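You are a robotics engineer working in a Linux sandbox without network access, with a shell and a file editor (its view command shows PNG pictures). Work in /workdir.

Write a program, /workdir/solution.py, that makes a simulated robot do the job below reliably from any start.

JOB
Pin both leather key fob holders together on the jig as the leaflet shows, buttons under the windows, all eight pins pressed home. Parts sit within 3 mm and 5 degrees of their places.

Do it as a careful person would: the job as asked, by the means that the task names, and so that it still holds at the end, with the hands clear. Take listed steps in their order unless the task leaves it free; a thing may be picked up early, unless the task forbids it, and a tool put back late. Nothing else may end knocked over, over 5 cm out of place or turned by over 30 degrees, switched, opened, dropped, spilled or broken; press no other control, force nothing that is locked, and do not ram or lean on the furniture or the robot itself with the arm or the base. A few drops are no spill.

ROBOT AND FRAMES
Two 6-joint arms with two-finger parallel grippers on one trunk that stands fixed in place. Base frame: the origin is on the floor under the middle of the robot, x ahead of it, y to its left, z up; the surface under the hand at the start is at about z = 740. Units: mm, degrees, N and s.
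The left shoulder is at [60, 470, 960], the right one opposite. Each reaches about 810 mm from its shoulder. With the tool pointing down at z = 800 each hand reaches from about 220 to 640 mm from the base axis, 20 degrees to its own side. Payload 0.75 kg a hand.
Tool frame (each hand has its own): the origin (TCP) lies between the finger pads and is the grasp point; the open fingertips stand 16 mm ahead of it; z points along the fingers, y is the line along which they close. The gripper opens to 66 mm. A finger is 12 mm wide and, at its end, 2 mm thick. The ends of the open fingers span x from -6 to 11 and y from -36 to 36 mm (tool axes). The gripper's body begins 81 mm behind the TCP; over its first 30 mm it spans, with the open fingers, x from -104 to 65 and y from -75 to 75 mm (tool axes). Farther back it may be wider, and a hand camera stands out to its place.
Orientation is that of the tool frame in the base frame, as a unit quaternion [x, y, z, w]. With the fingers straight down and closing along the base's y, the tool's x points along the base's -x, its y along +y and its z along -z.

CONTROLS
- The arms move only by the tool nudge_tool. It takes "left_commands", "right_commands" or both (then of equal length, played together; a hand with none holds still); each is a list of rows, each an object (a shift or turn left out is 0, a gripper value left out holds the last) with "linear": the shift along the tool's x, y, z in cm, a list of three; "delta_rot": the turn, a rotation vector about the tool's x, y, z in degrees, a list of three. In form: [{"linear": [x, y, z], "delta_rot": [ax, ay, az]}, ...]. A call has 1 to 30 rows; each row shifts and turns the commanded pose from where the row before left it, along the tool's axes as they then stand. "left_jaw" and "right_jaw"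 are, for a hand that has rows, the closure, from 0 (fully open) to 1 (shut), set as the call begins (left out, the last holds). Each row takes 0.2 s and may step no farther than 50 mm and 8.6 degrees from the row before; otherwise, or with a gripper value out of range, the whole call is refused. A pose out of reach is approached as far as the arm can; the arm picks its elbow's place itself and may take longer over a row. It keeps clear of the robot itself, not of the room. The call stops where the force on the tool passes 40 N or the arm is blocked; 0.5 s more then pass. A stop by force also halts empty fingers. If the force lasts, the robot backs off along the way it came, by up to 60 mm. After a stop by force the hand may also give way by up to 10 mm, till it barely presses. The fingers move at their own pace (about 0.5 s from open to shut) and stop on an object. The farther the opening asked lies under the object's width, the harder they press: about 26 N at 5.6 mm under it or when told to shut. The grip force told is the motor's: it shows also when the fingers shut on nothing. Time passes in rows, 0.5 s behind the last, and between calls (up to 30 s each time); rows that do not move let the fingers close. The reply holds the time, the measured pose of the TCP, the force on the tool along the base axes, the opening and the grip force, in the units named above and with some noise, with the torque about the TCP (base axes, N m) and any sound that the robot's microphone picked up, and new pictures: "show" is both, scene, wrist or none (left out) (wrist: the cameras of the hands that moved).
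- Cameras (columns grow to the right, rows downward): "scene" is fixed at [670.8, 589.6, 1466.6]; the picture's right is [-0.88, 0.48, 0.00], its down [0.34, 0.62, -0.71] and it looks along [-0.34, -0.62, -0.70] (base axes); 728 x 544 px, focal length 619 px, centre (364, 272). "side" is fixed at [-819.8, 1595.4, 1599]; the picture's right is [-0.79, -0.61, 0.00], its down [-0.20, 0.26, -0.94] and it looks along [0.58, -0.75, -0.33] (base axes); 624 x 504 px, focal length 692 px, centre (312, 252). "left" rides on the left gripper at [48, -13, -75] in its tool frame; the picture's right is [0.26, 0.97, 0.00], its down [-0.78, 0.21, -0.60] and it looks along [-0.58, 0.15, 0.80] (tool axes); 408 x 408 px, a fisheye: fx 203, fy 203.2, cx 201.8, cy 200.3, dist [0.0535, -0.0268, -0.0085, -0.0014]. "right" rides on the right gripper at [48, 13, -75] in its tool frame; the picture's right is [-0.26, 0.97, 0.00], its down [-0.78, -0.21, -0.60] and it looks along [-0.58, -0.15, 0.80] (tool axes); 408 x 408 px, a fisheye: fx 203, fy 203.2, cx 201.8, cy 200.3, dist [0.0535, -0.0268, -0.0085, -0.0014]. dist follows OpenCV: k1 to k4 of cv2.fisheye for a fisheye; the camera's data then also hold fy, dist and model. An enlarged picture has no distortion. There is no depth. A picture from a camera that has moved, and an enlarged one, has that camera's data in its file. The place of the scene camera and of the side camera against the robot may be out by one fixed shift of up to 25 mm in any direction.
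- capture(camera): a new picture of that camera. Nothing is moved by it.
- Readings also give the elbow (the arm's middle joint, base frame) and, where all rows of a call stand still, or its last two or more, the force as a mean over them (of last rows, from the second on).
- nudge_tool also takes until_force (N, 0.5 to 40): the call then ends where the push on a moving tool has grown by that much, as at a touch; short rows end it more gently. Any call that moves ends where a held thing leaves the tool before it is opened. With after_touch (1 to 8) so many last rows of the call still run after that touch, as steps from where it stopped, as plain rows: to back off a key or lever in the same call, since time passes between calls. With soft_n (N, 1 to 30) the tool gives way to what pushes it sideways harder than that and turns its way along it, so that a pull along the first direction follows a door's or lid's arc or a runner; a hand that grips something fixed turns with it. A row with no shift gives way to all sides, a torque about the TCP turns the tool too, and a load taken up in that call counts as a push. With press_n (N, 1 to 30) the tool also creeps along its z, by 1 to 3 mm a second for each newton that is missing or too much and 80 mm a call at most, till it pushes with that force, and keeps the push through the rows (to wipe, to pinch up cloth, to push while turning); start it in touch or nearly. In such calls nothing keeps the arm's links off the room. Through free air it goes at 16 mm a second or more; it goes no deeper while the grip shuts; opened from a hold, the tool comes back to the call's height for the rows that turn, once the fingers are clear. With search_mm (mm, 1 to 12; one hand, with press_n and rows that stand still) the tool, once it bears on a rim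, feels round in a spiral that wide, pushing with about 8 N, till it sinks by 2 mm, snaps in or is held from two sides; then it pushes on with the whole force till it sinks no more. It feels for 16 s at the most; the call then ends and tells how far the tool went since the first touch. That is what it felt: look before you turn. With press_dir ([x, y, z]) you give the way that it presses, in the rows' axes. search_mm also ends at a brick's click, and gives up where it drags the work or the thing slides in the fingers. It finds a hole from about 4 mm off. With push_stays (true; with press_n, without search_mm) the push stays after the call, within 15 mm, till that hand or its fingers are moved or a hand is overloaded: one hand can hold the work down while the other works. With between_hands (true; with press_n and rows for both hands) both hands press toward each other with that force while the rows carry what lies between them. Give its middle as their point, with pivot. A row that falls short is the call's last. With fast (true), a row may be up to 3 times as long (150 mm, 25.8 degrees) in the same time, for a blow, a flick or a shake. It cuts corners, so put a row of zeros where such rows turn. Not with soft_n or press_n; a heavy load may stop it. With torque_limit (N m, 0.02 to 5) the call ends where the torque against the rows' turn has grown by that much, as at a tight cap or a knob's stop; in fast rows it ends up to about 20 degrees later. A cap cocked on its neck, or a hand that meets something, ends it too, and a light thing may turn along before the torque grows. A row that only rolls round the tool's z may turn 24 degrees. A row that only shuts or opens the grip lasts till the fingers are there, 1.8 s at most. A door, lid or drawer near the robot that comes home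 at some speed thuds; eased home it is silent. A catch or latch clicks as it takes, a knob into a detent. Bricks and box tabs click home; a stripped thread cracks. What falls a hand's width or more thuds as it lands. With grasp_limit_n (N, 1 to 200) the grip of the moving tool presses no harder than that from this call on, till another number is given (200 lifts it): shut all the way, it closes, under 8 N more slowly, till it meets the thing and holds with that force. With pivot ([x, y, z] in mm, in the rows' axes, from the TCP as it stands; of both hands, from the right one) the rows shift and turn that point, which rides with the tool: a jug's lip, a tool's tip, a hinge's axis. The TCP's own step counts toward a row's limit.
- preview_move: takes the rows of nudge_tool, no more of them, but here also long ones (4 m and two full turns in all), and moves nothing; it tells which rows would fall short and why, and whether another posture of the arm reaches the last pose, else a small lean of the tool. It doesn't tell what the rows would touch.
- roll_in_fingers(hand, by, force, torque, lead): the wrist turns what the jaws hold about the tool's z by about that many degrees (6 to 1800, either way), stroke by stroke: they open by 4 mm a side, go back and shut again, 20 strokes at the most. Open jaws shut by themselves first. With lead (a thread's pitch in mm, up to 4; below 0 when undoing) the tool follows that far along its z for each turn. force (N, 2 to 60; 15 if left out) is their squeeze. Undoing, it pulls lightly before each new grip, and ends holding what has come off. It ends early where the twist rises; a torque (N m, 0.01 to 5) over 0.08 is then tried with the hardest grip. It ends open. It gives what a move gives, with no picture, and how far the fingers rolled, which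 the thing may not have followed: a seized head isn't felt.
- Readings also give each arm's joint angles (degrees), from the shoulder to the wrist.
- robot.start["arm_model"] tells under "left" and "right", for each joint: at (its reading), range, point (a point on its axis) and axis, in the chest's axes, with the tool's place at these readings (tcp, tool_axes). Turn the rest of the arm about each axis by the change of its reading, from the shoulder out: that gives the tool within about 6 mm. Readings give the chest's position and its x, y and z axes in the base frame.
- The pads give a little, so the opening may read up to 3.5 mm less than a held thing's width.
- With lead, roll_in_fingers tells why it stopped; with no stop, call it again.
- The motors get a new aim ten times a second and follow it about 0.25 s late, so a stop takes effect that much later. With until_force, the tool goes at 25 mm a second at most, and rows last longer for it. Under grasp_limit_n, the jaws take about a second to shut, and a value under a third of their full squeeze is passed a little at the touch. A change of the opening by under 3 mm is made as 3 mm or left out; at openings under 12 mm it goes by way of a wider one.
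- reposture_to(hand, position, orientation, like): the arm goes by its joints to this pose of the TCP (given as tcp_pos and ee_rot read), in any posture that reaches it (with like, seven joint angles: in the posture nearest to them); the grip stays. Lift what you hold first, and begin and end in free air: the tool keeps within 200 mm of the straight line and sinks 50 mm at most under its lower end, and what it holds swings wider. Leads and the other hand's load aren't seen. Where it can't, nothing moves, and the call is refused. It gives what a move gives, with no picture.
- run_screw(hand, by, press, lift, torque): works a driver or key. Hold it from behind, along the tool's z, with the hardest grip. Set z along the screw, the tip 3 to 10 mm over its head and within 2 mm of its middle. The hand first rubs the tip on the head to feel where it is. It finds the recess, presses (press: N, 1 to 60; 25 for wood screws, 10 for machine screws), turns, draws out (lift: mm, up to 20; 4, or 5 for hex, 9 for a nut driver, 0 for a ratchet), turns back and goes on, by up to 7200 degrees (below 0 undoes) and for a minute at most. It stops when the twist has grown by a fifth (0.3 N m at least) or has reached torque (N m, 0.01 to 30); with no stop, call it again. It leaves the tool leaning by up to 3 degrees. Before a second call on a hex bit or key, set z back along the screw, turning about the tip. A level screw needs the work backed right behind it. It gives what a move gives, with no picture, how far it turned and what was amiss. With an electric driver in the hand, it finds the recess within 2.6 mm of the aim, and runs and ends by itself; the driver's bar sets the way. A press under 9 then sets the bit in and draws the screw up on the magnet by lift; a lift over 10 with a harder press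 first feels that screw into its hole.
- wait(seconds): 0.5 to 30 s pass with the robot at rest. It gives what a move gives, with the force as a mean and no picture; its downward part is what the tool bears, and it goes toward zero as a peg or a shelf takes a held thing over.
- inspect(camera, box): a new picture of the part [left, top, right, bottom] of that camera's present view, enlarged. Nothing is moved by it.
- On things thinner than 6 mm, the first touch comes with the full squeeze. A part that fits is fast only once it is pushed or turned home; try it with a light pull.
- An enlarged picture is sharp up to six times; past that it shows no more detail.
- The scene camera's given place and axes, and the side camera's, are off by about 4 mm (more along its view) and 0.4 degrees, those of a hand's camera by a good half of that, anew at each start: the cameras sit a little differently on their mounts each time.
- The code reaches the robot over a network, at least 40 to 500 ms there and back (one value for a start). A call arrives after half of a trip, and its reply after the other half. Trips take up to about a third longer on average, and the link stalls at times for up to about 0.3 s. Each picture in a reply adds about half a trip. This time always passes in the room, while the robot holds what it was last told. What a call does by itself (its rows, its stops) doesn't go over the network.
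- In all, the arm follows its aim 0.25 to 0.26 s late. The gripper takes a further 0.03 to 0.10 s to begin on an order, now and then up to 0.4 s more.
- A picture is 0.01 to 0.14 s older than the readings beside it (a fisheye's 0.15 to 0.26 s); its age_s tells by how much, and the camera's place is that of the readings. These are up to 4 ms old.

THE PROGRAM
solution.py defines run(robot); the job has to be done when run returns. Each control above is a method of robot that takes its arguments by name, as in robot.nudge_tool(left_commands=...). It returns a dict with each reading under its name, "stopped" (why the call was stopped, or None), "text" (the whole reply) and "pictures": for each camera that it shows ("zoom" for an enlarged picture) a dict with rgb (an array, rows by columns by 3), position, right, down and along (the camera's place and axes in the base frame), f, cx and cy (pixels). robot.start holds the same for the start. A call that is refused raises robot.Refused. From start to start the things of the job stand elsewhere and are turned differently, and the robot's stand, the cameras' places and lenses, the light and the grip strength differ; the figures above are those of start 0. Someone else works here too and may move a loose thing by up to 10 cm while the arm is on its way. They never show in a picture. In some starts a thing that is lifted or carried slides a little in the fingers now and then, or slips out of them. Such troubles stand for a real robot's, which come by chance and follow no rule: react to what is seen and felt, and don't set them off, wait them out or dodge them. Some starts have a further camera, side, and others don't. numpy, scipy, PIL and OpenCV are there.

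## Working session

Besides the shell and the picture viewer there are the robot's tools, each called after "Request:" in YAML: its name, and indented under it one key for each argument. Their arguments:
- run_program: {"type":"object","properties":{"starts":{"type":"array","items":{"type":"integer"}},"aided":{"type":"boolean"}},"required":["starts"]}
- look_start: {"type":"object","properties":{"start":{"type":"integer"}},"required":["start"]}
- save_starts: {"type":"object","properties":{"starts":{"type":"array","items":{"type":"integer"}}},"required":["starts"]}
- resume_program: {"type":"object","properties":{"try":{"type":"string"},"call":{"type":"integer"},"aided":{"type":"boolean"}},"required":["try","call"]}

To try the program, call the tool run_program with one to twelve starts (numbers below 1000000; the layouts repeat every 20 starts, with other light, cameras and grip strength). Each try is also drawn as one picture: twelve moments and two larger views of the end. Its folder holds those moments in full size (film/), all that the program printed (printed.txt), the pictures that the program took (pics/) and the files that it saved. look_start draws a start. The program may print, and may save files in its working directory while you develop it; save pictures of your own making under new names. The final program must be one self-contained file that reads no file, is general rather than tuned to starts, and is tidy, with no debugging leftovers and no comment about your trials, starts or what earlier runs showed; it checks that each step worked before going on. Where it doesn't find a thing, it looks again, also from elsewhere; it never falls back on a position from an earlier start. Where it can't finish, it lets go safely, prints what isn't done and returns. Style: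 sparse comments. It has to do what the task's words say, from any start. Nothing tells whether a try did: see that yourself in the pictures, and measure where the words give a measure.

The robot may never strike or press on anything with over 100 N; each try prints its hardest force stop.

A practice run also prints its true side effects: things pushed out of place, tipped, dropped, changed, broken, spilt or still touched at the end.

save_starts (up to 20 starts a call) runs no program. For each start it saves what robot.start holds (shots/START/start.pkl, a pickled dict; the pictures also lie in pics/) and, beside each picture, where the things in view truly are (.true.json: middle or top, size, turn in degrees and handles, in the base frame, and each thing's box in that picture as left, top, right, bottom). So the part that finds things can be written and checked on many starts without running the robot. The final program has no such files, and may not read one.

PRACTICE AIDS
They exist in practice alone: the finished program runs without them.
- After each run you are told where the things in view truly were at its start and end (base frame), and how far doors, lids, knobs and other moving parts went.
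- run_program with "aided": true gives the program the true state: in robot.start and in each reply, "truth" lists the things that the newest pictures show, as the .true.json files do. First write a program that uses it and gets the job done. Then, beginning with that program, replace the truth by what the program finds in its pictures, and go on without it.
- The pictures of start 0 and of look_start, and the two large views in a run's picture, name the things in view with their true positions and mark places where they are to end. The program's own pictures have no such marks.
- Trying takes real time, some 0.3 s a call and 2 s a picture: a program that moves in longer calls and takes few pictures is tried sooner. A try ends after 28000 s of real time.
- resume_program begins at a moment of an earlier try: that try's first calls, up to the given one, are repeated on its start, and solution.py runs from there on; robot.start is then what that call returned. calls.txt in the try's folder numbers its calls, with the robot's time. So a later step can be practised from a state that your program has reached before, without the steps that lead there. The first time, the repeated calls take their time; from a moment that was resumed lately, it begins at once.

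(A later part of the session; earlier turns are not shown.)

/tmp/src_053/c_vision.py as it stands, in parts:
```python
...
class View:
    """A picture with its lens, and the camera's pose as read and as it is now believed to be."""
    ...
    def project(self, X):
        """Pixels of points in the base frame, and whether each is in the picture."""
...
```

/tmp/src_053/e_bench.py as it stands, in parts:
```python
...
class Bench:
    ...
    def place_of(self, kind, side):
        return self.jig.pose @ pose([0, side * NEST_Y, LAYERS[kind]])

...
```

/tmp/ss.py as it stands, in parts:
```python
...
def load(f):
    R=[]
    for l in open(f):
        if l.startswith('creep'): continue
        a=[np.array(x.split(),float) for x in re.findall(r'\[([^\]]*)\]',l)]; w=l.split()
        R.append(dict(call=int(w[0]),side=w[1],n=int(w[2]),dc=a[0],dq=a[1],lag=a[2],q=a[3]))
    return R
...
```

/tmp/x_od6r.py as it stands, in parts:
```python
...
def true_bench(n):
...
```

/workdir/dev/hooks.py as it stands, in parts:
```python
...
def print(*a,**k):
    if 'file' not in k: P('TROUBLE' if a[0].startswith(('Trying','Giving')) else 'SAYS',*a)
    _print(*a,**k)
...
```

```bash
cd /workdir; cat dev/state.py dev/scene0.py dev/res.sh dev/e_next.py; sed -n 1,140p src/b_model.py
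```

```text
class FakeRobot:
    def __init__(s,n): s.start=pickle.load(open(f'/workdir/shots/{n%20}/start.pkl','rb'))
def load_bench(d):
    n=int(d.split('start')[-1]); b=Bench(FakeRobot(n)); st=pickle.load(open(d+'/state.pkl','rb'))
    for x in b.fixed: x.pose=st['board']@x.pose
    b.leaflet.pose=st['leaflet']; b.loose=[]
    for k,s,M in st['loose']:
        x=Body('pin',b.pin_shape,M) if k=='pin' else b.parts[k,s]; x.pose=M; b.loose.append(x)
    for a,(x,P,c) in zip(b.arms,st['cal']): a.calibration.x,a.calibration.P,a.camera=x,P,c
    b.platform.pose=pose(np.mean([a.calibration.x[18:21] for a in b.arms],axis=0))
    return b
def describe(T):
    z=T[:3,2]; return 'head %4.0f tilt %3.0f camz %.1f'%(np.degrees(np.arctan2(z[1],z[0])),np.degrees(np.arccos(-z[2])),T[2,0])
def load_views(d):
    """Saved looks: (side, views, bodies)"""
    out=[]; n=int(d.split('start')[-1]); b=Bench(FakeRobot(n))
    for r in pickle.load(open(d+'/views.pkl','rb')):
        if not r['views']: continue
        vs=[]
        for v in r['views']:
            w=View.__new__(View); w.__dict__.update(v); w.rgb=cv2.imdecode(v['rgb'],1).astype(np.float32); vs.append(w)
        arm=b.arms[r['side']=='right']; sc=[]; racks=[x for x in b.fixed if x.kind=='rack']
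        for k,s,M in r['bodies']:
            shape=b.pin_shape if k=='pin' else b.parts[k,s].shape if k in LAYERS else [x for x in b.fixed+[b.leaflet,b.platform,arm.palm]+arm.fingers if x.kind==k and x.side==s][0].shape
            sc.append(Body(k,shape,M,s))
        out.append((r,vs,sc))
    return out
def truth_things(n):
    import glob,json
    out=[]
    for f in sorted(glob.glob(f'/workdir/shots/{n%20}/pics/*.true.json')):
        for t in json.load(open(f))['things']:
            if not any(t['name']==o['name'] and t['centre']==o['centre'] for o in out): out.append(t)
    return out
def true_bench(n):
    b=Bench(FakeRobot(n)); O=pose(origin_of(n))
    for x in b.fixed+b.loose: x.pose=O@x.pose
    ref=load_bench('runs/012_start%d'%{470:0,520:2,570:13}[int(O[0,3])]); b.leaflet.pose=O@inv(ref.board.pose)@ref.leaflet.pose
    rem=[t for t in truth_things(n) if t['name']=='car remote']
    for t,s in zip(rem,(1,-1)):
        x=b.parts['remote',s]; x.pose=pose(t['centre'],rot_z(t['yaw'])); b.loose.append(x)
    for t in truth_things(n):
        if t['name']=='stitching pin':
            R=rot_z(t['yaw']+90)@rot_y(t['tilt']); b.loose.append(Body('pin',b.pin_shape,pose(t['centre']+R[:,2]*14,R)))
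    return b
def stack(b):
    for (k,s),x in b.parts.items():
        x.pose=b.place_of(k,s)
        if x not in b.loose: b.loose.append(x)
def relp(b,p):
    M=inv(b.board.pose)@p.pose
    return '%s head %.0f pitch %.0f'%(M[:3,3].round(),np.degrees(np.arctan2(-M[1,2],-M[0,2])),np.degrees(np.arcsin(np.clip(-M[2,2],-1,1))))
def load_ck(d,call):
    """The job at a checkpoint, on a robot that records its rows."""
    n=int(d.split('start')[-1]); st=pickle.load(open('%s/ck%04d.pkl'%(d,call),'rb'))
    job=Job(FakeRobot(n)); b=job.bench
    for x,M in zip(b.fixed,st['fixed']): x.pose=M
    b.leaflet.pose,b.platform.pose,b.loose=st['leaflet'],st['platform'],[]
    for k,s,M in st['loose']:
        x=Body('pin',b.pin_shape,M,s) if k=='pin' else b.parts[k,s]; x.pose=M; b.loose.append(x)
    for a,e in zip(b.arms,st['arms']):
        a.chain.__dict__.update(e['chain']); a.lens.__dict__.update(e['lens']); a.snags=e['snags']; a.calibration.posture=e['posture']
        a.calibration.x,a.calibration.P,a.camera,a.command,a.hold=e['x'],e['P'],e['camera'],e['command'],e['hold']
        a.held=None if e['held'] is None else b.loose[e['held']]; a.q=e['posture'].copy(); a.gap=50
        if isinstance(e['friction'],dict): a.chain.high=a.chain.high+[0,3,0,0,0,0]
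    job.active=None if st['active'] is None else b.arms[st['active']]
    job.pinned={h:b.loose[i] for h,i in st.get('pinned',{}).items()}; job.laid={b.loose[i] for i in st['laid']}; job.__dict__.update(st['more']); job.__dict__.pop('in_vain',0)
    if st['leg']: job.leg=Leg(0,job.active,job.active.held,Grasps(pose(),0,st['leg'][0],0),None,None,st['leg'][1])
    return job
def scene0(O=np.array([470,-35,0.])):
    B=lambda n,s,x,y,z:Body(n,s,pose(O+[x,y,z]))
    sc=[B('board',board_shape(),0,0,0),B('jig',jig_shape(),-9,0,NEST_Z)]
    for sg,c in((1,'tan'),(-1,'green')):
        sc+=[B('rack',rack_shape(),-120,sg*279,BOARD_Z),B('plain',plain_shape(c),35,sg*155,765),B('welt',welt_shape(),35,sg*243,759),B('window',window_shape(c),35,sg*331,759)]
    return sc
def origin_of(s):
    import glob
    for f in glob.glob(f'/workdir/shots/{s%20}/pics/*.true.json'):
        c=[t['centre'] for t in json.load(open(f))['things'] if t['name']=='plain shell']
        if len(c)==2: return np.r_[np.array(max(c,key=lambda p:p[1]))[:2]-[35,155],0]
#!/bin/bash
# dev/res.sh RUNDIR CALL script : build solution.py that resumes from a checkpoint
cd /workdir; python - "$1" "$2" > /tmp/_state.py <<'X'
import sys,base64,zlib
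print("import base64,zlib\nSTATE=pickle.loads(zlib.decompress(base64.b64decode(%r)))"%base64.b64encode(zlib.compress(open('%s/ck%04d.pkl'%(sys.argv[1],int(sys.argv[2])),'rb').read())))
X
shift; shift; dev/mk.sh dev/hooks.py /tmp/_state.py "$@"
def _work(self):
    p=self.progress
    for _ in range(16):
        self.attempt(self.advance)
        if self.progress>p: break
Job.work=_work
Job.finish=lambda self:None


# ---------------------------------------------------------------- the kit's shapes

# Colours as a share of the board's.
COLOURS = {
    "board": (1, 1, 1), "table": (.5, .6, .52), "wood": (.78, .6, .42), "ply": (.7, .55, .35),
    "nest": (.7, .72, .77), "label": (.33, .4, .55), "tan": (1, .76, .49), "green": (.28, .41, .31),
    "brown": (.6, .42, .33), "rack": (.97, .72, .48), "black": (.2, .2, .2), "blue": (.26, .33, .5),
    "red": (1.15, .4, .3), "white": (1.25, 1.25, 1.25), "brass": (.8, .6, .24), "steel": (.85, .85, .85),
    "finger": (.15, .15, .15), "paper": (1.35, 1.3, 1.2)}
LOG_COLOUR = {name: np.log(c) for name, c in COLOURS.items()}

TABLE_Z, BOARD_Z, NEST_Z, NEST_Y = 740.0, 752.0, 784.0, 56.0
BOARD_X, BOARD_Y = (-165.0, 115.0), 380.0
HOLES = [(x, y) for x in (36.5, -36.5) for y in (21.5, -21.5)]
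FLANGE, WELT = 2.5, 5.0
LAYERS = {"plain shell": 1.2, "remote": 6.8, "welt": 3.4, "window shell": 8.7}
LEATHER = {1: "tan", -1: "green"}
REMOTE = {1: "black", -1: "blue"}
PIN_RADIUS, PIN_TOP, PIN_COLLAR, PIN_TIP = 6.1, 6.5, -16.0, -34.5
PAD = np.array([3.5, 0.0, 16.0])  # middle of the fingertips' ends, in tool axes


def planes_of(points):
    eq = ConvexHull(points).equations
    eq = eq[np.unique(np.round(eq, 3) + 0.0, axis=0, return_index=True)[1]]
    return eq[:, :3], -eq[:, 3]


def prism(a, b, r, z0, z1, centre=(0, 0)):
    return np.vstack([outline(a, b, r, z0, centre, 3), outline(a, b, r, z1, centre, 3)])


class Solid:
    """A convex piece, perhaps with a convex pocket. A smooth one is seen by its silhouette."""

    def __init__(self, points, colour, pocket=None, smooth=False):
        self.points, self.colour, self.smooth = np.array(points, float), colour, smooth
        self.normals, self.offsets = planes_of(self.points)
        self.pocket = None if pocket is None else planes_of(pocket)
        self.centre = (self.points.min(0) + self.points.max(0)) / 2
        self.radius = np.linalg.norm(self.points - self.centre, axis=1).max()

    def hit(self, origin, rays):
        """Distance along each ray to this solid (inf for a miss) and the normal there."""
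        near, far, face, _ = clip_rays(self.normals, self.offsets, origin, rays)
        normal = self.normals[face]
        if self.pocket is not None:
            p_near, p_far, _, p_face = clip_rays(*self.pocket, origin, rays)
            inside = (p_near < near) & (p_far > near)
            near = np.where(inside, p_far, near)
            normal = np.where(inside[:, None], -self.pocket[0][p_face], normal)
        return np.where((near < far) & (near > 0), near, np.inf), normal


def clip_rays(normals, offsets, origin, rays):
    slope = rays @ normals.T
    slope[np.abs(slope) < 1e-9] = 1e-9
    t = (offsets - normals @ origin) / slope
    entering, leaving = np.where(slope < 0, t, -np.inf), np.where(slope > 0, t, np.inf)
    i, j, rows = entering.argmax(1), leaving.argmin(1), np.arange(len(rays))
    return entering[rows, i], leaving[rows, j], i, j


class Shape:
    """Solids, and the lines on them that show as edges. A line with an ink encloses a flat mark.

    The bulk, where given, is what the hands keep off in place of the solids.
    """

    def __init__(self):
        self.solids, self.lines, self.bulk = [], [], None

    def add(self, solid):
        self.solids.append(solid)
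        return self

    def line(self, loop, ink=None, step=1.0):
        points, directions = along_loop(loop, step)
        self.lines.append((points, directions, ink, np.linalg.norm(np.ptp(loop, axis=0))))
        return self

    def block(self, a, b, r, z0, z1, colour, centre=(0, 0), pocket=None, foot=True, step=1.0):
        cut = None if pocket is None else prism(*pocket[:3], pocket[3], z1 + 1, centre)
        self.add(Solid(prism(a, b, r, z0, z1, centre), colour, cut))
        self.line(outline(a, b, r, z1, centre), step=step)
        if foot:
            self.line(outline(a, b, r, z0, centre), step=step)
        if pocket is not None:
            self.line(outline(*pocket[:3], z1, centre), step=step)
        return self

    def holes(self, places, z, colour, r=1.6):
        for place in places:
            self.line(ring(r, z, place), LOG_COLOUR[colour] - 0.8, 0.5)
        return self


def platform_shape():
    return Shape().add(Solid(box((-300, 205), (-620, 620), (TABLE_Z, 845)), "finger"))


def board_shape():
    middle, half = sum(BOARD_X) / 2, (BOARD_X[1] - BOARD_X[0]) / 2
    s = Shape().add(Solid(prism(700, 900, 0, TABLE_Z - 20, TABLE_Z), "table"))
    s.block(half, BOARD_Y, 0, BOARD_Z - 0.3, BOARD_Z, "board", (middle, 0), foot=False, step=3)
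    s.bulk = s.solids[1:]
    return s.add(Solid(prism(half, BOARD_Y, 0, TABLE_Z, BOARD_Z - 0.3, (middle, 0)), "ply"))


def rack_shape():
    s = Shape().block(12, 74, 0, 0, 21.2, "rack", foot=False, step=2)
    return s.holes([(0, y) for y in (-57, -19, 19, 57)], 21.2, "rack", 1.7)


def rests_shape():
    """The blocks that the leather parts lie on at first."""
    s = Shape()
    for k in (1, -1):
        s.block(20, 12, 0, BOARD_Z, 759, "rack", (35, 155.3 * k), foot=False, step=2)
        for x, y in ((-1.5, 243.3), (71.5, 243.3), (-1.5, 331.3), (71.5, 331.3)):
            s.block(4, 14.7, 0, BOARD_Z, 759, "rack", (x, y * k), foot=False, step=2)
    return s


def jig_shape():
    """Its origin lies between the nests, level with their tops."""
    s = Shape().block(60, 100, 0, -31, -27.5, "black", (-6, 0), step=2)
    s.add(Solid(np.vstack([prism(58.6, 98.6, 0, -27.5, -16, (-6, 0)), outline(57, 97, 0, -14.2, (-6, 0))]),
                "wood", smooth=True))
    s.line(outline(5.2, 18.4, 0, -13.7, (-56, 0)), LOG_COLOUR["label"])
    for y in (NEST_Y, -NEST_Y):
        s.block(44, 29, 10, -14, 0, "nest", (0, y), (32.8, 21.3, 8, -6.5))
        s.holes([(hx, y + hy) for hx, hy in HOLES], 0, "nest", 1.5)
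    return s


def plain_shape(colour):
    s = Shape().block(44, 29, 10, 0, FLANGE, colour, pocket=(29.7, 18.2, 7, -3.3))
```

```bash
cd /workdir; sed -n 140,310p src/b_model.py; cat src/a_geom.py
```

```text
    s = Shape().block(44, 29, 10, 0, FLANGE, colour, pocket=(29.7, 18.2, 7, -3.3))
    boss = np.vstack([prism(32.25, 20.75, 8, -4.5, 0), outline(30.75, 19.25, 7, -6, n=3)])
    s.add(Solid(boss, colour, prism(29.7, 18.2, 7, -3.3, 1)))
    return s.holes(HOLES, FLANGE, colour)


def welt_shape():
    s = Shape().block(44, 29, 10, 0, WELT, "brown", pocket=(29.7, 18.2, 7, -1))
    s.block(8, 7, 3, 0, WELT, "brown", (-48, 0)).holes(HOLES, WELT, "brown")
    s.bulk = s.solids + [Solid(prism(13, 13, 13, 1, WELT, (-64, 0)), "steel")]
    return s


def window_shape(colour):
    s = Shape().block(44, 29, 10, 0, FLANGE, colour).holes(HOLES, FLANGE, colour)
    dome = np.vstack([prism(32.25, 20.75, 8, FLANGE, 10), outline(30.25, 18.75, 7, 12, n=3)])
    s.add(Solid(dome, colour, prism(8.1, 13, 4, 0, 13, (14.8, 0))))
    return s.line(outline(8.1, 13, 4, 11.7, (14.8, 0)))


def remote_shape(colour):
    body = [outline(22.1 + 6.9 * math.cos(t), 10.5 + 6.9 * math.cos(t), 0.7 + 6.9 * math.cos(t),
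                    side * (2 + 6.9 * math.sin(t)), n=5)
            for side in (1, -1) for t in np.radians(np.linspace(0, 90, 6))]
    s = Shape().add(Solid(np.vstack(body), colour, smooth=True))
    for y, ink in ((5.67, "red"), (-5.67, "white")):
        s.line(outline(5.05, 4.6, 2.4, 9.6, (14.6, y)), LOG_COLOUR[ink], 0.7)
    return s


def pin_shape():
    """Its z runs from the tip to the head, its origin is the middle of the head."""
    s = Shape()
    head = [(5.15, PIN_TOP), (6, 5.5), (PIN_RADIUS, 4.5), (PIN_RADIUS, -4.8), (5.7, -5.8), (2.8, -7.7)]
    for colour, profile in (("brass", head), ("brass", [(2.75, -7.7), (2.75, -11.9)]),
                            ("brass", [(2.75, -11.9), (3.85, -13.7), (3.85, PIN_COLLAR)]),
                            ("steel", [(1.12, PIN_COLLAR), (1.12, -29.7), (0.12, PIN_TIP)])):
        s.add(Solid(np.vstack([ring(r, z, n=20) for r, z in profile]), colour, smooth=True))
    return s


def leaflet_shape():
    """Its origin is the middle of its lower edge."""
    lean = pose(R=rot_y(30))
    s = Shape().add(Solid(apply(lean, box((0, 2), (-218, 218), (0, 291))), "paper"))
    s.line(apply(lean, [[0, -218, 0], [0, 218, 0], [0, 218, 291], [0, -218, 291]]), step=4)
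    s.bulk = [Solid(apply(lean, box((-14, 2), (-235, 235), (-10, 310))), "paper")]
    return s


def box(xs, ys, zs):
    return np.array([[x, y, z] for x in xs for y in ys for z in zs], float)


def finger_shape(side):
    """In tool axes, for shut jaws; the first solid is the wedge that grips."""
    def section(back):
        return box((PAD[0] + 5 + 0.2 * back, PAD[0] - 5 - 0.35 * back),
                   (side * (0.1 * back - 0.13), side * (1.5 + 0.455 * back)), [PAD[2] - back])
    s = Shape().add(Solid(np.vstack([section(0), section(62)]), "finger", smooth=True))
    knuckle = [[20 + 11.5 * math.cos(t), side * y, -53 + 11.5 * math.sin(t)] for t in np.arange(10) * np.pi / 5
               for y in (7, 34)]
    return s.add(Solid(np.vstack([knuckle, box((-29, 27), (side * 6, side * 34), (-48, -80))]), "finger"))


def palm_shape(side):
    s = Shape().add(Solid(box((-24, 27), (-77, 77), (-78, -104)), "finger"))
    s.add(Solid(box((-35, 35), (-35, 35), (-104, -230)), "finger"))
    s.add(Solid([[x, y, z] for y in (-28, 28) for x, z in ((-107, -96), (-122, -124), (-80, -146), (-20, -130),
                                                           (-20, -100))], "finger"))
    return s.add(Solid(box((27, 64), (-13 * side - 13, -13 * side + 13), (-70, -100)), "finger"))


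class Body:
    def __init__(self, kind, shape, place, side=0):
        self.kind, self.shape, self.pose, self.side = kind, shape, place, side

    def __str__(self):
        return f"{self.shape.solids[0].colour} {self.kind}"

    @property
    def at(self):
        return self.pose[:3, 3]


def corners_of(body, margin=0.0):
    points = np.vstack([solid.points for solid in body.shape.solids])
    return apply(body.pose, box(*zip(points.min(0) - margin, points.max(0) + margin)))


def surface_of(solids, step=1.5):
    points = []
    for solid in solids:
        for corner in solid.points[ConvexHull(solid.points).simplices]:
            n = int(np.ptp(corner, axis=0).max() / step) + 1
            a, b = np.triu_indices(n + 1)
            points.append(np.column_stack([a, b - a, n - b]) / n @ corner)
    return np.vstack(points)


# ---------------------------------------------------------------- keeping clear

MARGINS = np.array([1, 2, 3, 5, 8, 12, 18, 26])


@functools.lru_cache(None)
def rind_of(shape):
    points = surface_of(shape.solids)
    return points[np.unique(np.floor(points / 2.5), axis=0, return_index=True)[1]]


@functools.lru_cache(None)
def skin_of(shape):
    """Points over a part of the hand, closer together near the fingertips, each with its margin's number."""
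    points = surface_of(shape.solids)
    level = np.searchsorted(MARGINS, np.minimum(0.4 + 0.06 * np.linalg.norm(points - PAD, axis=1), 8))
    cells = np.column_stack([np.floor(points / (1.2 + 1.3 * MARGINS[level])[:, None]), level])
    order = np.argsort(-np.linalg.norm(points - points.mean(0), axis=1))
    keep = order[np.unique(cells[order], axis=0, return_index=True)[1]]
    return points[keep], level[keep]


@functools.lru_cache(200)
def relief_of(solid, place):
    """The cells of the terrain that a solid may cover, and its height over each."""
    M = np.reshape(place, (4, 4))
    corners = apply(M, solid.points)[:, :2] - Terrain.CORNER
    low, high = np.clip([corners.min(0), corners.max(0) + 2], 0, Terrain.SIZE).astype(int)
    cells, sky = np.s_[low[0]:high[0], low[1]:high[1]], M[:3, 3] + 1e6 * UP
    aside = np.mgrid[cells].reshape(2, -1).T + (Terrain.CORNER - sky[:2])
    rays = np.column_stack([aside, np.full(len(aside), -1e6)])
    depth = solid.hit(apply(inv(M), sky), rays @ M[:3, :3] / 1e6)[0]
    return cells, (sky[2] - depth).reshape(high - low)


class Terrain:
    """The height of whatever stands at each place, as it is and grown by a range of margins."""
    CORNER, SIZE = np.array([0, -700]), (900, 1400)

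    def __init__(self, bodies):
        self.height = np.full(self.SIZE, TABLE_Z, np.float32)
        for body in bodies:
            for solid in body.shape.bulk or body.shape.solids:
                cells, height = relief_of(solid, tuple(body.pose.flat))
                self.height[cells] = np.maximum(self.height[cells], height)

    def grown(self):
        maps = [self.height]
        for step in np.diff(MARGINS, prepend=0):
            maps.append(cv2.dilate(maps[-1], cv2.getStructuringElement(cv2.MORPH_ELLIPSE, (2 * step + 1,) * 2)))
        return np.array(maps[1:])

    def under(self, points, level=None):
        cell = np.clip(np.rint(points[..., :2] - self.CORNER).astype(int), 0, np.array(self.SIZE) - 1)
        i, j = cell[..., 0], cell[..., 1]
        return self.height[i, j] if level is None else self.grown[level, i, j]

    def clearance(self, arm, T, opening, wider=0, load=()):
        """How far the hand at each pose may sink before it comes within its margins of something."""
        parts = [skin_of(body.shape) for body in arm.fingers + [arm.palm]]
        parts.append((np.reshape(load, (-1, 3)), np.full(len(load), 2)))
        points, level = (np.concatenate(a) for a in zip(*parts))
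        spread = np.repeat([f.side / 2 for f in arm.fingers] + [0, 0], [len(part[0]) for part in parts])
        opening, gaps = np.broadcast_to(opening, len(T)), [np.zeros(0)]
        for k in range(0, len(T), 200):
            M = T[k:k + 200]
            X = points @ np.swapaxes(M[:, :3, :3], 1, 2) + M[:, None, :3, 3]
            X += np.outer(opening[k:k + 200], spread)[..., None] * M[:, None, :3, 1]
            gaps.append((X[..., 2] - self.under(X, np.minimum(level + wider, 7)) - 0.6 * MARGINS[level]).min(1))
        return np.concatenate(gaps)
"""Pins two leather key fob holders together on their jig.

Millimetres and degrees throughout. The arms' readings are only a first guess: every grasp and
every placing is steered by fitting a 3D model of the kit to the hand cameras' pictures.
"""
import copy
import functools
import math
import re

import cv2
import numpy as np
from scipy.spatial import ConvexHull
from scipy.spatial.transform import Rotation

UP = np.array([0.0, 0.0, 1.0])


# ---------------------------------------------------------------- geometry

def unit(v):
    v = np.asarray(v, float)
    return v / (np.linalg.norm(v, axis=-1, keepdims=True) + 1e-12)


def turn(v):
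    return cv2.Rodrigues(np.radians(np.asarray(v, float)))[0]


def turn_of(R):
    return np.degrees(Rotation.from_matrix(R).as_rotvec())


def rot_y(a):
    c, s = math.cos(math.radians(a)), math.sin(math.radians(a))
    return np.array([[c, 0, s], [0, 1, 0], [-s, 0, c]])


def rot_z(a):
    c, s = math.cos(math.radians(a)), math.sin(math.radians(a))
    return np.array([[c, -s, 0], [s, c, 0], [0, 0, 1]])


def pose(p=(0, 0, 0), R=np.eye(3)):
    M = np.zeros(np.broadcast_shapes(np.shape(p)[:-1], np.shape(R)[:-2]) + (4, 4))
    M[..., :3, :3], M[..., :3, 3], M[..., 3, 3] = R, p, 1
    return M


def inv(M):
    return pose(-M[:3, :3].T @ M[:3, 3], M[:3, :3].T)


def apply(M, X):
    return np.asarray(X, float) @ M[:3, :3].T + M[:3, 3]


def shifted(M, d):
    return pose(M[..., :3, 3] + d, M[..., :3, :3])


def twist(x, centre):
    """The motion that turns by x[3:] about centre and shifts by x[:3]."""
    R = turn(x[3:])
    return pose(centre + x[:3] - R @ centre, R)


def gap_between(A, B):
    """Shift and turn that lead from pose A to pose B, in base axes."""
    return np.r_[B[:3, 3] - A[:3, 3], turn_of(B[:3, :3] @ A[:3, :3].T)]


def yaw_of(M):
    return math.degrees(math.atan2(M[1, 0], M[0, 0]))


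def lean_of(M):
    return math.degrees(math.acos(np.clip(M[2, 2], -1, 1)))


def frame_along(z):
    z = unit(z)
    x = unit(np.cross(UP, z)) if abs(z[2]) < 0.99 else unit(np.cross([0, 1, 0], z))
    return np.column_stack([x, np.cross(z, x), z])


def outline(a, b, r, z, centre=(0, 0), n=6):
    """A rounded rectangle of half sizes a and b, anticlockwise."""
    pts = []
    for k, (sx, sy) in enumerate(((1, 1), (-1, 1), (-1, -1), (1, -1))):
        for t in (np.linspace(0, 90, n + 1) if r > 0 else [45]):
            t = math.radians(t + 90 * k)
            pts.append([centre[0] + sx * (a - r) + r * math.cos(t), centre[1] + sy * (b - r) + r * math.sin(t), z])
    pts = np.array(pts)
    return pts[np.linalg.norm(pts - np.roll(pts, 1, 0), axis=1) > 1e-6]


def ring(r, z, centre=(0, 0), n=24):
    t = np.arange(n) * 2 * np.pi / n
    return np.column_stack([centre[0] + r * np.cos(t), centre[1] + r * np.sin(t), np.full(n, float(z))])


def along_loop(loop, step):
    """Evenly spaced points on a closed line, and its direction at each."""
    seg = np.roll(loop, -1, 0) - loop
    length = np.linalg.norm(seg, axis=1)
    ends = np.r_[0, np.cumsum(length)]
    n = max(8, int(round(ends[-1] / step)))
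    s = (np.arange(n) + 0.5) * ends[-1] / n
    i = np.searchsorted(ends, s) - 1
    return loop[i] + seg[i] * ((s - ends[i]) / length[i])[:, None], unit(seg[i])
```

```bash
cd /workdir; cat > /tmp/t40.py <<'X'
import glob,json,re,os,sys
from PIL import Image
def pic(f):
    d=json.load(open(f)); d['rgb']=np.array(Image.open(f[:-5]+'.png').convert('RGB')); return d
d='runs/053_start81'
fs=sorted([f for f in glob.glob(d+'/pics/*.json') if not os.path.basename(f).startswith('000') and 'true' not in f],key=lambda f:int(os.path.basename(f).split('_')[0]))
num=lambda f:int(os.path.basename(f).split('_')[0])
b=true_bench(81)
for s in (1,-1): b.parts['plain shell',s].pose=b.place_of('plain shell',s)
rem=b.parts['remote',1]; b.loose.remove(rem)
C=np.array([409,89,768.])
out=[]
for k,f in enumerate(fs):
    if num(f)<190 or 'zoom' not in f: continue
    z=View(pic(f)); uv,ok=z.project(C[None])
    if not ok[0] or np.abs(uv[0]/z.size-0.5).max()>0.25: continue
    j=k
    while 'zoom' in fs[j]: j-=1
    out.append((num(fs[j]),os.path.basename(fs[j])[:-5],num(f)))
print(out)
X
dev/x.sh /tmp/t40.py; cat src/d_arm.py
```

```text
[(197, '197_left', 198), (206, '206_left', 207), (206, '206_left', 208), (211, '211_left', 212), (217, '217_left', 218), (217, '217_left', 219), (226, '226_left', 227), (226, '226_left', 228), (231, '231_left', 232), (231, '231_left', 233), (237, '237_left', 238), (237, '237_left', 239), (246, '246_left', 247), (252, '252_left', 253), (252, '252_left', 254), (264, '264_right', 266), (275, '275_right', 276), (308, '308_right', 310), (318, '318_right', 319), (355, '355_left', 356), (355, '355_left', 357), (363, '363_left', 364), (363, '363_left', 365), (368, '368_left', 369), (368, '368_left', 370), (374, '374_left', 375), (374, '374_left', 376), (383, '383_left',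 384), (388, '388_left', 389), (388, '388_left', 390), (397, '397_left', 398), (397, '397_left', 399), (405, '405_left', 406), (405, '405_left', 407), (410, '410_left', 411), (410, '410_left', 412), (416, '416_left', 417), (416, '416_left', 418), (425, '425_left', 426), (430, '430_left', 431), (430, '430_left', 432), (442, '442_right', 444), (453, '453_right', 454), (474, '474_left', 475), (484, '484_left', 485), (484, '484_left', 486), (493, '493_left', 494), (493, '493_left', 495), (501, '501_left', 502), (501, '501_left', 503), (506, '506_left', 507), (506, '506_left', 508), (511, '511_left', 512), (511, '511_left', 513), (521, '521_left', 522), (526, '526_left', 527), (526, '526_left', 528), (548, '548_right', 549), (554, '554_left', 555), (562, '562_left', 563), (562, '562_left', 564), (567, '567_left', 568), (571, '571_left', 572), (571, '571_left', 573), (576, '576_left', 577), (581, '581_left', 582), (581, '581_left', 583), (589, '589_left', 590), (589, '589_left', 591), (595, '595_left', 596), (595, '595_left', 597), (600, '600_left', 601), (600, '600_left', 602), (609, '609_left', 610), (614, '614_left', 615), (614, '614_left', 616), (631, '631_right', 632), (636, '636_right', 637), (650, '650_left', 651), (655, '655_left', 656), (659, '659_left', 660), (659, '659_left', 661), (664, '664_left', 665), (669, '669_left', 670), (669, '669_left', 671), (677, '677_left', 678), (677, '677_left', 679), (682, '682_left', 683), (682, '682_left', 684), (687, '687_left', 688), (687, '687_left', 690), (697, '697_left', 698), (702, '702_left', 703), (702, '702_left', 704), (724, '724_right', 725), (731, '731_left', 732), (737, '737_left', 738), (742, '742_left', 743), (746, '746_left', 747), (746, '746_left', 748), (751, '751_left', 752), (757, '757_left', 758), (757, '757_left',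 759), (765, '765_left', 766), (765, '765_left', 767), (770, '770_left', 771), (770, '770_left', 772), (775, '775_left', 776), (775, '775_left', 777), (784, '784_left', 785), (789, '789_left', 790), (789, '789_left', 791), (801, '801_right', 803), (806, '806_right', 807), (811, '811_right', 812), (817, '817_left', 818), (825, '825_left', 826), (825, '825_left', 827), (833, '833_left', 834), (833, '833_left', 835), (838, '838_left', 839), (843, '843_left', 844), (843, '843_left', 845), (851, '851_left', 852), (851, '851_left', 853), (856, '856_left', 857), (856, '856_left', 858), (861, '861_left', 862), (861, '861_left', 863), (871, '871_left', 872), (876, '876_left', 877), (876, '876_left', 878), (887, '887_right', 888), (897, '897_right', 898), (911, '911_left', 912), (911, '911_left', 913), (916, '916_left', 917), (920, '920_left', 921), (920, '920_left', 922), (925, '925_left', 926), (930, '930_left', 931), (930, '930_left', 932), (938, '938_left', 939), (938, '938_left', 940), (943, '943_left', 944), (943, '943_left', 945), (948, '948_left', 949), (948, '948_left', 950), (957, '957_left', 958), (963, '963_left', 964), (963, '963_left', 965), (979, '979_right', 980), (984, '984_right', 985), (994, '994_right', 995), (1005, '1005_right', 1006), (1011, '1011_left', 1012), (1017, '1017_left', 1018), (1017, '1017_left', 1019), (1022, '1022_left', 1023), (1022, '1022_left', 1024), (1027, '1027_left', 1028), (1027, '1027_left', 1029), (1032, '1032_left', 1033), (1037, '1037_left', 1038), (1037, '1037_left', 1039), (1045, '1045_left', 1046), (1045, '1045_left', 1047), (1050, '1050_left', 1051), (1050, '1050_left', 1052), (1056, '1056_left', 1057), (1056, '1056_left', 1058), (1065, '1065_left', 1066), (1070, '1070_left', 1071), (1070, '1070_left', 1072), (1086, '1086_right',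 1087), (1091, '1091_right', 1092), (1098, '1098_left', 1099), (1105, '1105_left', 1106), (1110, '1110_left', 1111), (1114, '1114_left', 1115), (1114, '1114_left', 1116), (1119, '1119_left', 1120), (1124, '1124_left', 1125), (1124, '1124_left', 1126), (1132, '1132_left', 1133), (1132, '1132_left', 1134), (1137, '1137_left', 1138), (1137, '1137_left', 1139), (1142, '1142_left', 1143), (1142, '1142_left', 1144), (1151, '1151_left', 1152), (1156, '1156_left', 1157), (1156, '1156_left', 1158), (1167, '1167_right', 1168), (1178, '1178_right', 1179), (1190, '1190_right', 1191), (1200, '1200_right', 1201), (1206, '1206_left', 1207), (1213, '1213_left', 1214), (1213, '1213_left', 1215), (1218, '1218_left', 1219), (1218, '1218_left', 1220), (1223, '1223_left', 1224), (1223, '1223_left', 1225), (1229, '1229_left', 1230), (1234, '1234_left', 1235), (1234, '1234_left', 1236), (1242, '1242_left', 1243), (1242, '1242_left', 1244), (1247, '1247_left', 1248), (1247, '1247_left', 1249), (1252, '1252_left', 1253), (1252, '1252_left', 1254), (1261, '1261_left', 1262), (1266, '1266_left', 1267), (1266, '1266_left', 1268), (1287, '1287_right', 1288), (1319, '1319_right', 1321), (1329, '1329_right', 1330), (1342, '1342_left', 1343), (1347, '1347_left', 1348), (1351, '1351_left', 1352), (1351, '1351_left', 1353), (1356, '1356_left', 1357), (1361, '1361_left', 1362), (1361, '1361_left', 1363), (1369, '1369_left', 1370), (1375, '1375_left', 1376), (1375, '1375_left', 1377), (1380, '1380_left', 1381), (1380, '1380_left', 1382), (1389, '1389_left', 1390), (1394, '1394_left', 1395), (1394, '1394_left', 1396), (1405, '1405_right', 1406), (1415, '1415_right', 1416)]


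# ---------------------------------------------------------------- the arms

class Trouble(Exception):
    """A step did not work out; it may be tried again."""


def hinge(axis, angles):
    """Turns about the x (0), y (1) or z (2) axis, for any number of angles."""
    c, s = np.cos(np.radians(angles)), np.sin(np.radians(angles))
    i, j = (axis + 1) % 3, (axis + 2) % 3
    R = np.zeros(np.shape(angles) + (3, 3))
    R[..., axis, axis], R[..., i, i], R[..., j, j], R[..., i, j], R[..., j, i] = 1, c, c, -s, s
    return R


class Chain:
    """An arm's kinematics. Its angles are zero with the arm stretched straight up."""

    def __init__(self, start, side):
        model = start["arm_model"][side]
        P = np.array(model["point"]) + start["chest position"]
        upper = P[3] - P[1]
        self.shoulder = P[1]
        self.lengths = [np.linalg.norm(upper), np.linalg.norm(P[5] - P[3]), math.dist(model["tcp"], model["point"][5])]
        sign = math.copysign(1, model["axis"][0][2])
        crank = math.degrees(math.atan2(math.hypot(*upper[:2]), upper[2])) - model["at"][1]
        self.signs, self.zeros = np.array([sign, 1, 1, sign, 1, sign]), np.array([0, crank, -crank, 0, 0, 0])
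        self.low, self.high = (np.delete(model["range"], 2, 0) + self.zeros[:, None]).T
        self.low[2], self.low[4] = 14, 6
        self.high[1] += 3  # the shoulder works well right up to its limit

    def settle(self, angles, M):
        """The joint angles that agree best with the rounded readings of both the joints and the tool."""
        q = np.delete(angles, 2) * self.signs + self.zeros
        J = self.jacobian(q)
        return q + np.linalg.solve(J.T @ J + 1.2 * np.eye(6), J.T @ gap_between(self.forward(q), M))

    def links(self, q):
        """The tool's pose, and each joint's axis and a point on it."""
        R, p, axes, points = np.eye(3), self.shoulder, [], []
        for k, (axis, length) in enumerate(zip((2, 1, 1, 2, 1, 2), (0, *self.lengths[:2], 0, self.lengths[2], 0))):
            R = R @ hinge(axis, q[..., k])
            axes.append(R[..., axis])
            points.append(p + 0 * R[..., 2])
            p = p + R[..., 2] * length
        return pose(p, R), np.stack(axes, -2), np.stack(points, -2)

    def forward(self, q):
        return self.links(q)[0]

    def jacobian(self, q):
        M, axes, points = self.links(q)
        return np.hstack([np.radians(np.cross(axes, M[:3, 3] - points)), axes]).T

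    def levers(self, q):
        """How the hand's weight loads each joint."""
        M, axes, points = self.links(q)
        weight = M[..., :3, :] @ [-25, 0, -110, 1]
        return np.cross(weight[..., None, :] - points, axes)[..., 2] / [500, 500, 300, 100, 100, 100]

    def inverse(self, M):
        a, b, c = self.lengths
        w = M[..., :3, 3] - M[..., :3, 2] * c - self.shoulder
        d = np.minimum(np.linalg.norm(w, axis=-1), a + b - 1e-6)
        heading = np.degrees(np.arctan2(w[..., 1], w[..., 0]))
        slope = np.degrees(np.arctan2(np.hypot(w[..., 0], w[..., 1]), w[..., 2]))
        upper = slope - np.degrees(np.arccos((a * a + d * d - b * b) / (2 * a * d)))
        fore = slope + np.degrees(np.arccos((b * b + d * d - a * a) / (2 * b * d)))
        W = np.swapaxes(hinge(2, heading) @ hinge(1, fore), -1, -2) @ M[..., :3, :3]
        wrist = [np.arctan2(W[..., 1, 2], W[..., 0, 2]), np.arccos(np.clip(W[..., 2, 2], -1, 1)),
                 np.arctan2(W[..., 2, 1], -W[..., 2, 0])]
        return np.stack([heading, upper, fore - upper, *np.degrees(wrist)], -1)

    def room(self, q):
        """Degrees to the nearest limit, a straight elbow or wrist included."""
        return np.minimum(q - self.low, self.high - q).min(-1)


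class Calibration:
    """Where the tool truly is at given joint readings, learnt from the pictures by a Kalman filter.

    The state: a passing and a lasting offset of each joint, its sag, the shoulder's place, the tool's mount.
    """
    SPREAD = np.r_[0.1, 0.1, 0.1, 0.25, 0.2, 0.25, 1.5, 1.5, 1.5, 2, 2, 2, 0.01, 1.5, 1.5, 1.5, 1.5, 0.5,
                   20, 20, 5, 1.5, 1.5, 1.5, 0.4, 0.4, 0.4]

    def __init__(self, chain):
        self.chain, self.x, self.P = chain, np.zeros(len(self.SPREAD)), np.diag(self.SPREAD ** 2)
        self.posture = np.zeros(6)

    def offsets(self, q):
        return self.x[:6] + self.x[6:12] + self.x[12:18] * self.chain.levers(q)

    def true_pose(self, q):
        M = self.chain.forward(q + self.offsets(q))
        return pose(self.x[18:21]) @ M @ twist(self.x[21:], np.zeros(3))

    def joints_for(self, T):
        true = self.chain.inverse(pose(-self.x[18:21]) @ T @ inv(twist(self.x[21:], np.zeros(3))))
        q = true - self.offsets(true - self.offsets(true))
        q[..., 2] *= true[..., 2] > 8
        return q

    def slopes(self, q):
        J, R = self.chain.jacobian(q + self.offsets(q)), self.true_pose(q)[:3, :3]
        return np.hstack([J, J, J * self.chain.levers(q), np.eye(6, 3), np.kron(np.eye(2), R)])

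    def spread(self, q):
        H = self.slopes(q)
        return np.linalg.cholesky(H @ self.P @ H.T + 1e-6 * np.eye(6))

    def age(self, q):
        """The passing offsets fade with the distance from the posture in which they were learnt."""
        keep, self.posture = math.exp(-np.abs(q - self.posture) @ [8, 8, 6, 3, 3, 1.5] / 150), q
        self.x[:6] *= keep
        self.P[:6] *= keep
        self.P[:, :6] *= keep
        self.P[:6, :6] += np.diag(self.SPREAD[:6] ** 2) * (1 - keep ** 2)

    def doubt(self, factor):
        self.P[:6, :6] += np.diag((factor * self.SPREAD[:6]) ** 2)

    def learn(self, q, seen, information):
        floor = np.diag([0.1, 0.1, 0.1, 0.04, 0.04, 0.04]) ** 2
        H = self.slopes(q)
        S = H @ self.P @ H.T
        for _ in range(2):
            self.x += self.P @ H.T @ np.linalg.solve(S + 1e-5 * np.eye(6), gap_between(self.true_pose(q), seen))
        noise = np.linalg.inv(information + 1e-6 * np.eye(6)) + floor
        self.P -= self.P @ H.T @ np.linalg.solve(S + noise, H @ self.P)
        self.P = (self.P + self.P.T) / 2


class Friction:
    """Each joint sags under its load, and follows its command only beyond a dead band (play).

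    A Kalman filter learns two errors of the commanded pose: one that lasts, and one that wanders as the tool moves.
    """
    STIFFNESS = np.array([3000, 4700, 3900, 2700, 2700, 2700])  # N mm for each degree
    SAG = np.array([0, 1.22, 0.46, 0.52, 0.24, 0])
    PLAY, PLAY_BY_LOAD = np.array([0.15, 0.06, 0.42, 0.18, 0.21, 0.18]), np.array([0, 0.78, 0, 0, 0, 0])
    WANDER, FADING = np.repeat([0.75, 0.125], 3), np.repeat([0.05, 0.015], 3)

    def __init__(self, chain, q):
        self.chain, self.x, self.P = chain, np.zeros(12), np.diag(np.tile(self.WANDER, 2) ** 2)
        _, play, gearing = self.terms(q)
        unknown = np.linalg.inv(gearing[:, :6]) * 0.6 * play
        self.P[:6, :6] += unknown @ unknown.T

    def terms(self, q):
        """The sag and the play in a posture, and what the errors do to its joint angles."""
        load, G = self.chain.levers(q), np.linalg.inv(self.chain.jacobian(q))
        lever = self.chain.forward(q)[:3, 3] - self.chain.shoulder
        gearing = np.hstack([G[:, :3], G[:, 3:] + np.radians(np.cross(lever, G[:, :3])), G])
        return self.SAG * load, self.PLAY + self.PLAY_BY_LOAD * np.abs(load), gearing

    def lag(self, q, way):
        sag, play, gearing = self.terms(q)
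        return sag + gearing[:, :6] @ self.x[:6] - way * play

    def response(self, pull, play):
        return pull - np.clip(0.94 * pull, -play, play)

    def errors(self, distances):
        """For moves of these lengths, samples of the errors that they may end with."""
        z = np.random.default_rng(0).standard_normal((12, 18))
        z = np.vstack([z, -z]) / np.sqrt(np.mean(z ** 2, 0))
        now = self.x + z[:, :12] @ np.linalg.cholesky(self.P + 1e-9 * np.eye(12)).T
        keep = np.exp(-np.outer(distances, np.r_[np.zeros(6), self.FADING]))[:, None]
        return keep * now + np.sqrt(1 - keep ** 2) * np.tile(self.WANDER * z[:, 12:], 2)

    def age(self, distance, angle):
        keep = np.exp(-np.r_[np.full(6, 1e-5 * distance), self.FADING * distance + np.repeat([0.02, 0.7], 3) * angle])
        self.x[6:] *= keep[6:]
        self.P = self.P * np.outer(keep, keep) + np.diag((1 - keep ** 2) * np.tile(self.WANDER, 2) ** 2)

    def learn(self, q, command, way):
        """Learns from the joints that trail their command; way is 0 for the others."""
        sag, play, H = self.terms(q)
        gain = self.P @ H.T @ np.linalg.inv(H @ self.P @ H.T + np.diag(np.where(way, 0.055, 100) ** 2))
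        self.x += gain @ np.clip(q - command - sag + way * play - H @ self.x, -1.5, 1.5)
        self.P -= gain @ H @ self.P


class Arm:
    """Moves are planned in joint angles and sent as rows, with each joint's friction allowed for."""

    def __init__(self, robot, side):
        self.robot, self.side, self.sign = robot, side, 1 if side == "left" else -1
        self.chain = Chain(robot.start, side)
        self.calibration = Calibration(self.chain)
        self.sounds = set()
        self.note(robot.start)
        self.take_over()
        self.lens = View(robot.start["pictures"][side])
        self.camera = inv(self.read) @ self.lens.read
        self.fingers = [Body("finger", finger_shape(k), pose(), k) for k in (1, -1)]
        self.palm = Body("palm", palm_shape(self.sign), pose())
        self.held, self.hold = None, None
        self.aim, self.snags = None, []  # the pose being made for, and those at which something went wrong

    def note(self, reply):
        def get(name):
            return np.array(reply[f"{self.side}_{name}"], float)
        self.reply, self.gap = reply, float(get("finger_gap"))
        self.sounds.update(re.findall(r"\w+", " ".join(re.findall(r"heard:.*", reply.get("text", "")))))
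        self.read = pose(get("tcp_pos"), Rotation.from_quat(get("ee_rot")).as_matrix())
        self.q = self.chain.settle(get("joint angles"), self.read)

    def take_over(self):
        """Goes on from an arm at rest, whose command is known only to within the play of its joints."""
        self.friction = Friction(self.chain, self.q)
        self.command = self.q - 0.75 * self.friction.lag(self.q, 0)

    @property
    def pose(self):
        return self.calibration.true_pose(self.q)

    def waiting_posture(self, height):
        """Joint angles that keep the arm at its own side, out of the way."""
        return self.chain.inverse(pose([340, self.sign * 470, height], tool_axes(0, 10, -90 * self.sign)))

    def riders(self):
        """The hand's own parts and what it holds, each put where it now is."""
        T = self.palm.pose = self.pose
        for finger in self.fingers:
            finger.pose = T @ pose([0, finger.side * self.gap / 2, 0])
        if self.held:
            self.held.pose = T @ self.hold
        return self.fingers + [self.palm] + [self.held] * bool(self.held)

    def send(self, waypoints, still=0, opening=None, **options):
        """Commands these joint angles, a row each. Returns why the arm stopped early, or None."""
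        rows, M = [], self.chain.forward(self.command)
        for q in waypoints:
            step = inv(M) @ self.chain.forward(q)
            shift, turned = step[:3, 3].round(1), turn_of(step[:3, :3]).round(2)
            rows.append({"linear": (shift / 10).tolist(), "delta_rot": turned.tolist()})
            M = M @ pose(shift, turn(turned))
            self.friction.age(np.linalg.norm(shift), np.linalg.norm(turned))
        rows += [{"linear": [0, 0, 0]}] * still
        if opening is not None:
            options[f"{self.side}_jaw"] = float(np.clip(1 - opening / 66, 0, 1))
        for k in range(0, len(rows), 30):
            self.note(self.robot.nudge_tool(**{f"{self.side}_commands": rows[k:k + 30]}, **options))
            if self.reply["stopped"]:
                self.take_over()
                return self.reply["stopped"]
        self.command = self.chain.inverse(M)
        return None

    def line(self, a, b, step):
        """Joint angles from a to b, close enough for one row each."""
        for n in range(1 + int(np.abs(b - a).max() / 9), 200):
            points = np.linspace(a, b, n + 1)
            M = self.chain.forward(points)
            turned = Rotation.from_matrix(M[1:, :3, :3] @ np.swapaxes(M[:-1, :3, :3], 1, 2)).magnitude()
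            if np.linalg.norm(np.diff(M[:, :3, 3], axis=0), axis=1).max() < step and np.degrees(turned.max()) < 8:
                break
        return list(points[1:])

    def follow(self, path, step=40, **options):
        """Goes through these joint angles, which end in free air."""
        waypoints, q, command = [], self.q, self.command
        for goal in path:
            change = goal - q
            lag, take_up = (np.where(np.abs(change) > 0.05, self.friction.lag(at, np.sign(change)), q - command)
                            for at in (goal, q))
            if np.abs(change).max() > 0.5 and np.abs(q - take_up - command).max() > 0.5:
                waypoints += 2 * waypoints[-1:] + self.line(command, q - take_up, 45)  # dwell, then take up the play
                command = q - take_up
            waypoints += self.line(command, goal - lag, step)
            q, command = goal, goal - lag
        stopped = self.send(waypoints, **options)
        if not stopped:
            self.friction.learn(self.q, self.command, np.sign(change) * (np.abs(change) > 0.3))
        return stopped

    def slide(self, shift, step=5, **options):
        """Shifts the command without turning it, which the arm follows more exactly than any turn."""
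        M, n = self.chain.forward(self.command), int(np.linalg.norm(shift) / step) + 1
        waypoints = [self.chain.inverse(shifted(M, np.multiply(shift, k / n))) for k in range(1, n + 1)]
        return self.send(waypoints, **options)

    def trim(self, point, goal, weight, onward=0.0, push=None):
        """Brings a point given in tool axes to goal by the slide that is expected to miss least.

        A miss in height counts by weight, and the swerve that a further descent would begin with by
        onward. Where there may be a touch, push is its force, and the slide is kept short.
        """
        T, q, friction = self.pose, self.q, self.friction
        J = self.chain.jacobian(q + self.calibration.offsets(q))
        at_point = J[:3] + np.radians(np.cross(J[3:].T, T[:3, :3] @ point)).T
        sag, play, gearing = friction.terms(q)
        per_shift = np.linalg.inv(self.chain.jacobian(self.command))[:, :3]
        pull = self.command + sag - q + np.degrees(at_point[2]) * (push or 0) / friction.STIFFNESS
        shift = wanted = goal - apply(T, point)
        rng, thrift = np.random.default_rng(0), 0.001 if push is None else 0.03 / (1 + push) ** 2
        for width in (8, 4, 2, 1, 0.4, 0.15):
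            tries = shift + np.vstack([np.zeros(3), width * rng.standard_normal((150, 3))])
            pulls = pull + (tries @ per_shift.T)[:, None] + friction.errors(np.linalg.norm(tries, axis=1)) @ gearing.T
            moved = friction.response(pulls, play)
            swerve = friction.response(pulls - moved - 3 * per_shift[:, 2], play) @ at_point.T + 3 * UP
            misses = (moved @ at_point.T - wanted) * [1, 1, weight], onward * swerve * [1, 1, 0.3]
            cost = sum(np.sum(miss ** 2, 2).mean(1) for miss in misses) + thrift * np.sum((tries - wanted) ** 2, 1)
            best = np.argmin(cost)
            shift, expected = tries[best], moved[best].mean(0)
        if self.slide(shift, 5, still=1 if push is None else 3):
            raise Trouble(f"the {self.side} hand met something")
        if push is None:
            way = np.sign(expected + self.q - q)
            trailing = np.maximum(way * (self.q - q), way * expected) > 0.07 * play + 0.05
            friction.learn(self.q, self.command, way * trailing)

    def sink(self, point, goal, push=None):
        """Lowers the point to goal without turning back, steering as it goes."""
        above, owed = (apply(self.pose, point) - goal)[2], 0
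        for _ in range(8 if push is None else 5):
            if above < 0.8:
                break
            if not owed:
                known = copy.deepcopy(self.friction)
            before, aim = above, max(0.6 * above - 1.2, 0)
            self.trim(point, goal + aim * UP, 0.5 if above > 3 else 0.8, 0.7, push)
            above = (apply(self.pose, point) - goal)[2]
            owed = 0 if before - above > 0.4 else owed + max(before - aim, 3)
            if owed > 11:
                self.friction = known
                if push is None and above > 3:
                    raise Trouble(f"the {self.side} hand was held up")
                break

    def home_in(self, point, goal, tolerance, slack, push=None):
        """Trims till the point is at goal, within slack mm in height, or nearly so."""
        for n in range(10):
            miss = apply(self.pose, point) - goal
            level = abs(miss[2]) < slack + 0.1 * n
            if level and np.abs(miss[:2]).max() < tolerance + 0.04 * n:
                break
            self.trim(point, goal, 0.35 if level else 1.2, 0, push)

    def miss(self, T, points):
        """How far some points of the tool are off their places at pose T: aside at worst, and above."""
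        off = apply(self.pose, points) - apply(T, points)
        return np.hypot(off[:, 0], off[:, 1]).max(), off[:, 2].mean()

    def set_jaws(self, opening, **options):
        return self.send([], 4, opening, **options)


def tool_axes(heading, tilt, roll=0.0):
    """Fingers down, leaning toward heading by tilt; with no roll the camera trails on the low side."""
    return hinge(2, heading) @ hinge(1, 180 - np.asarray(tilt, float)) @ hinge(2, roll)
```

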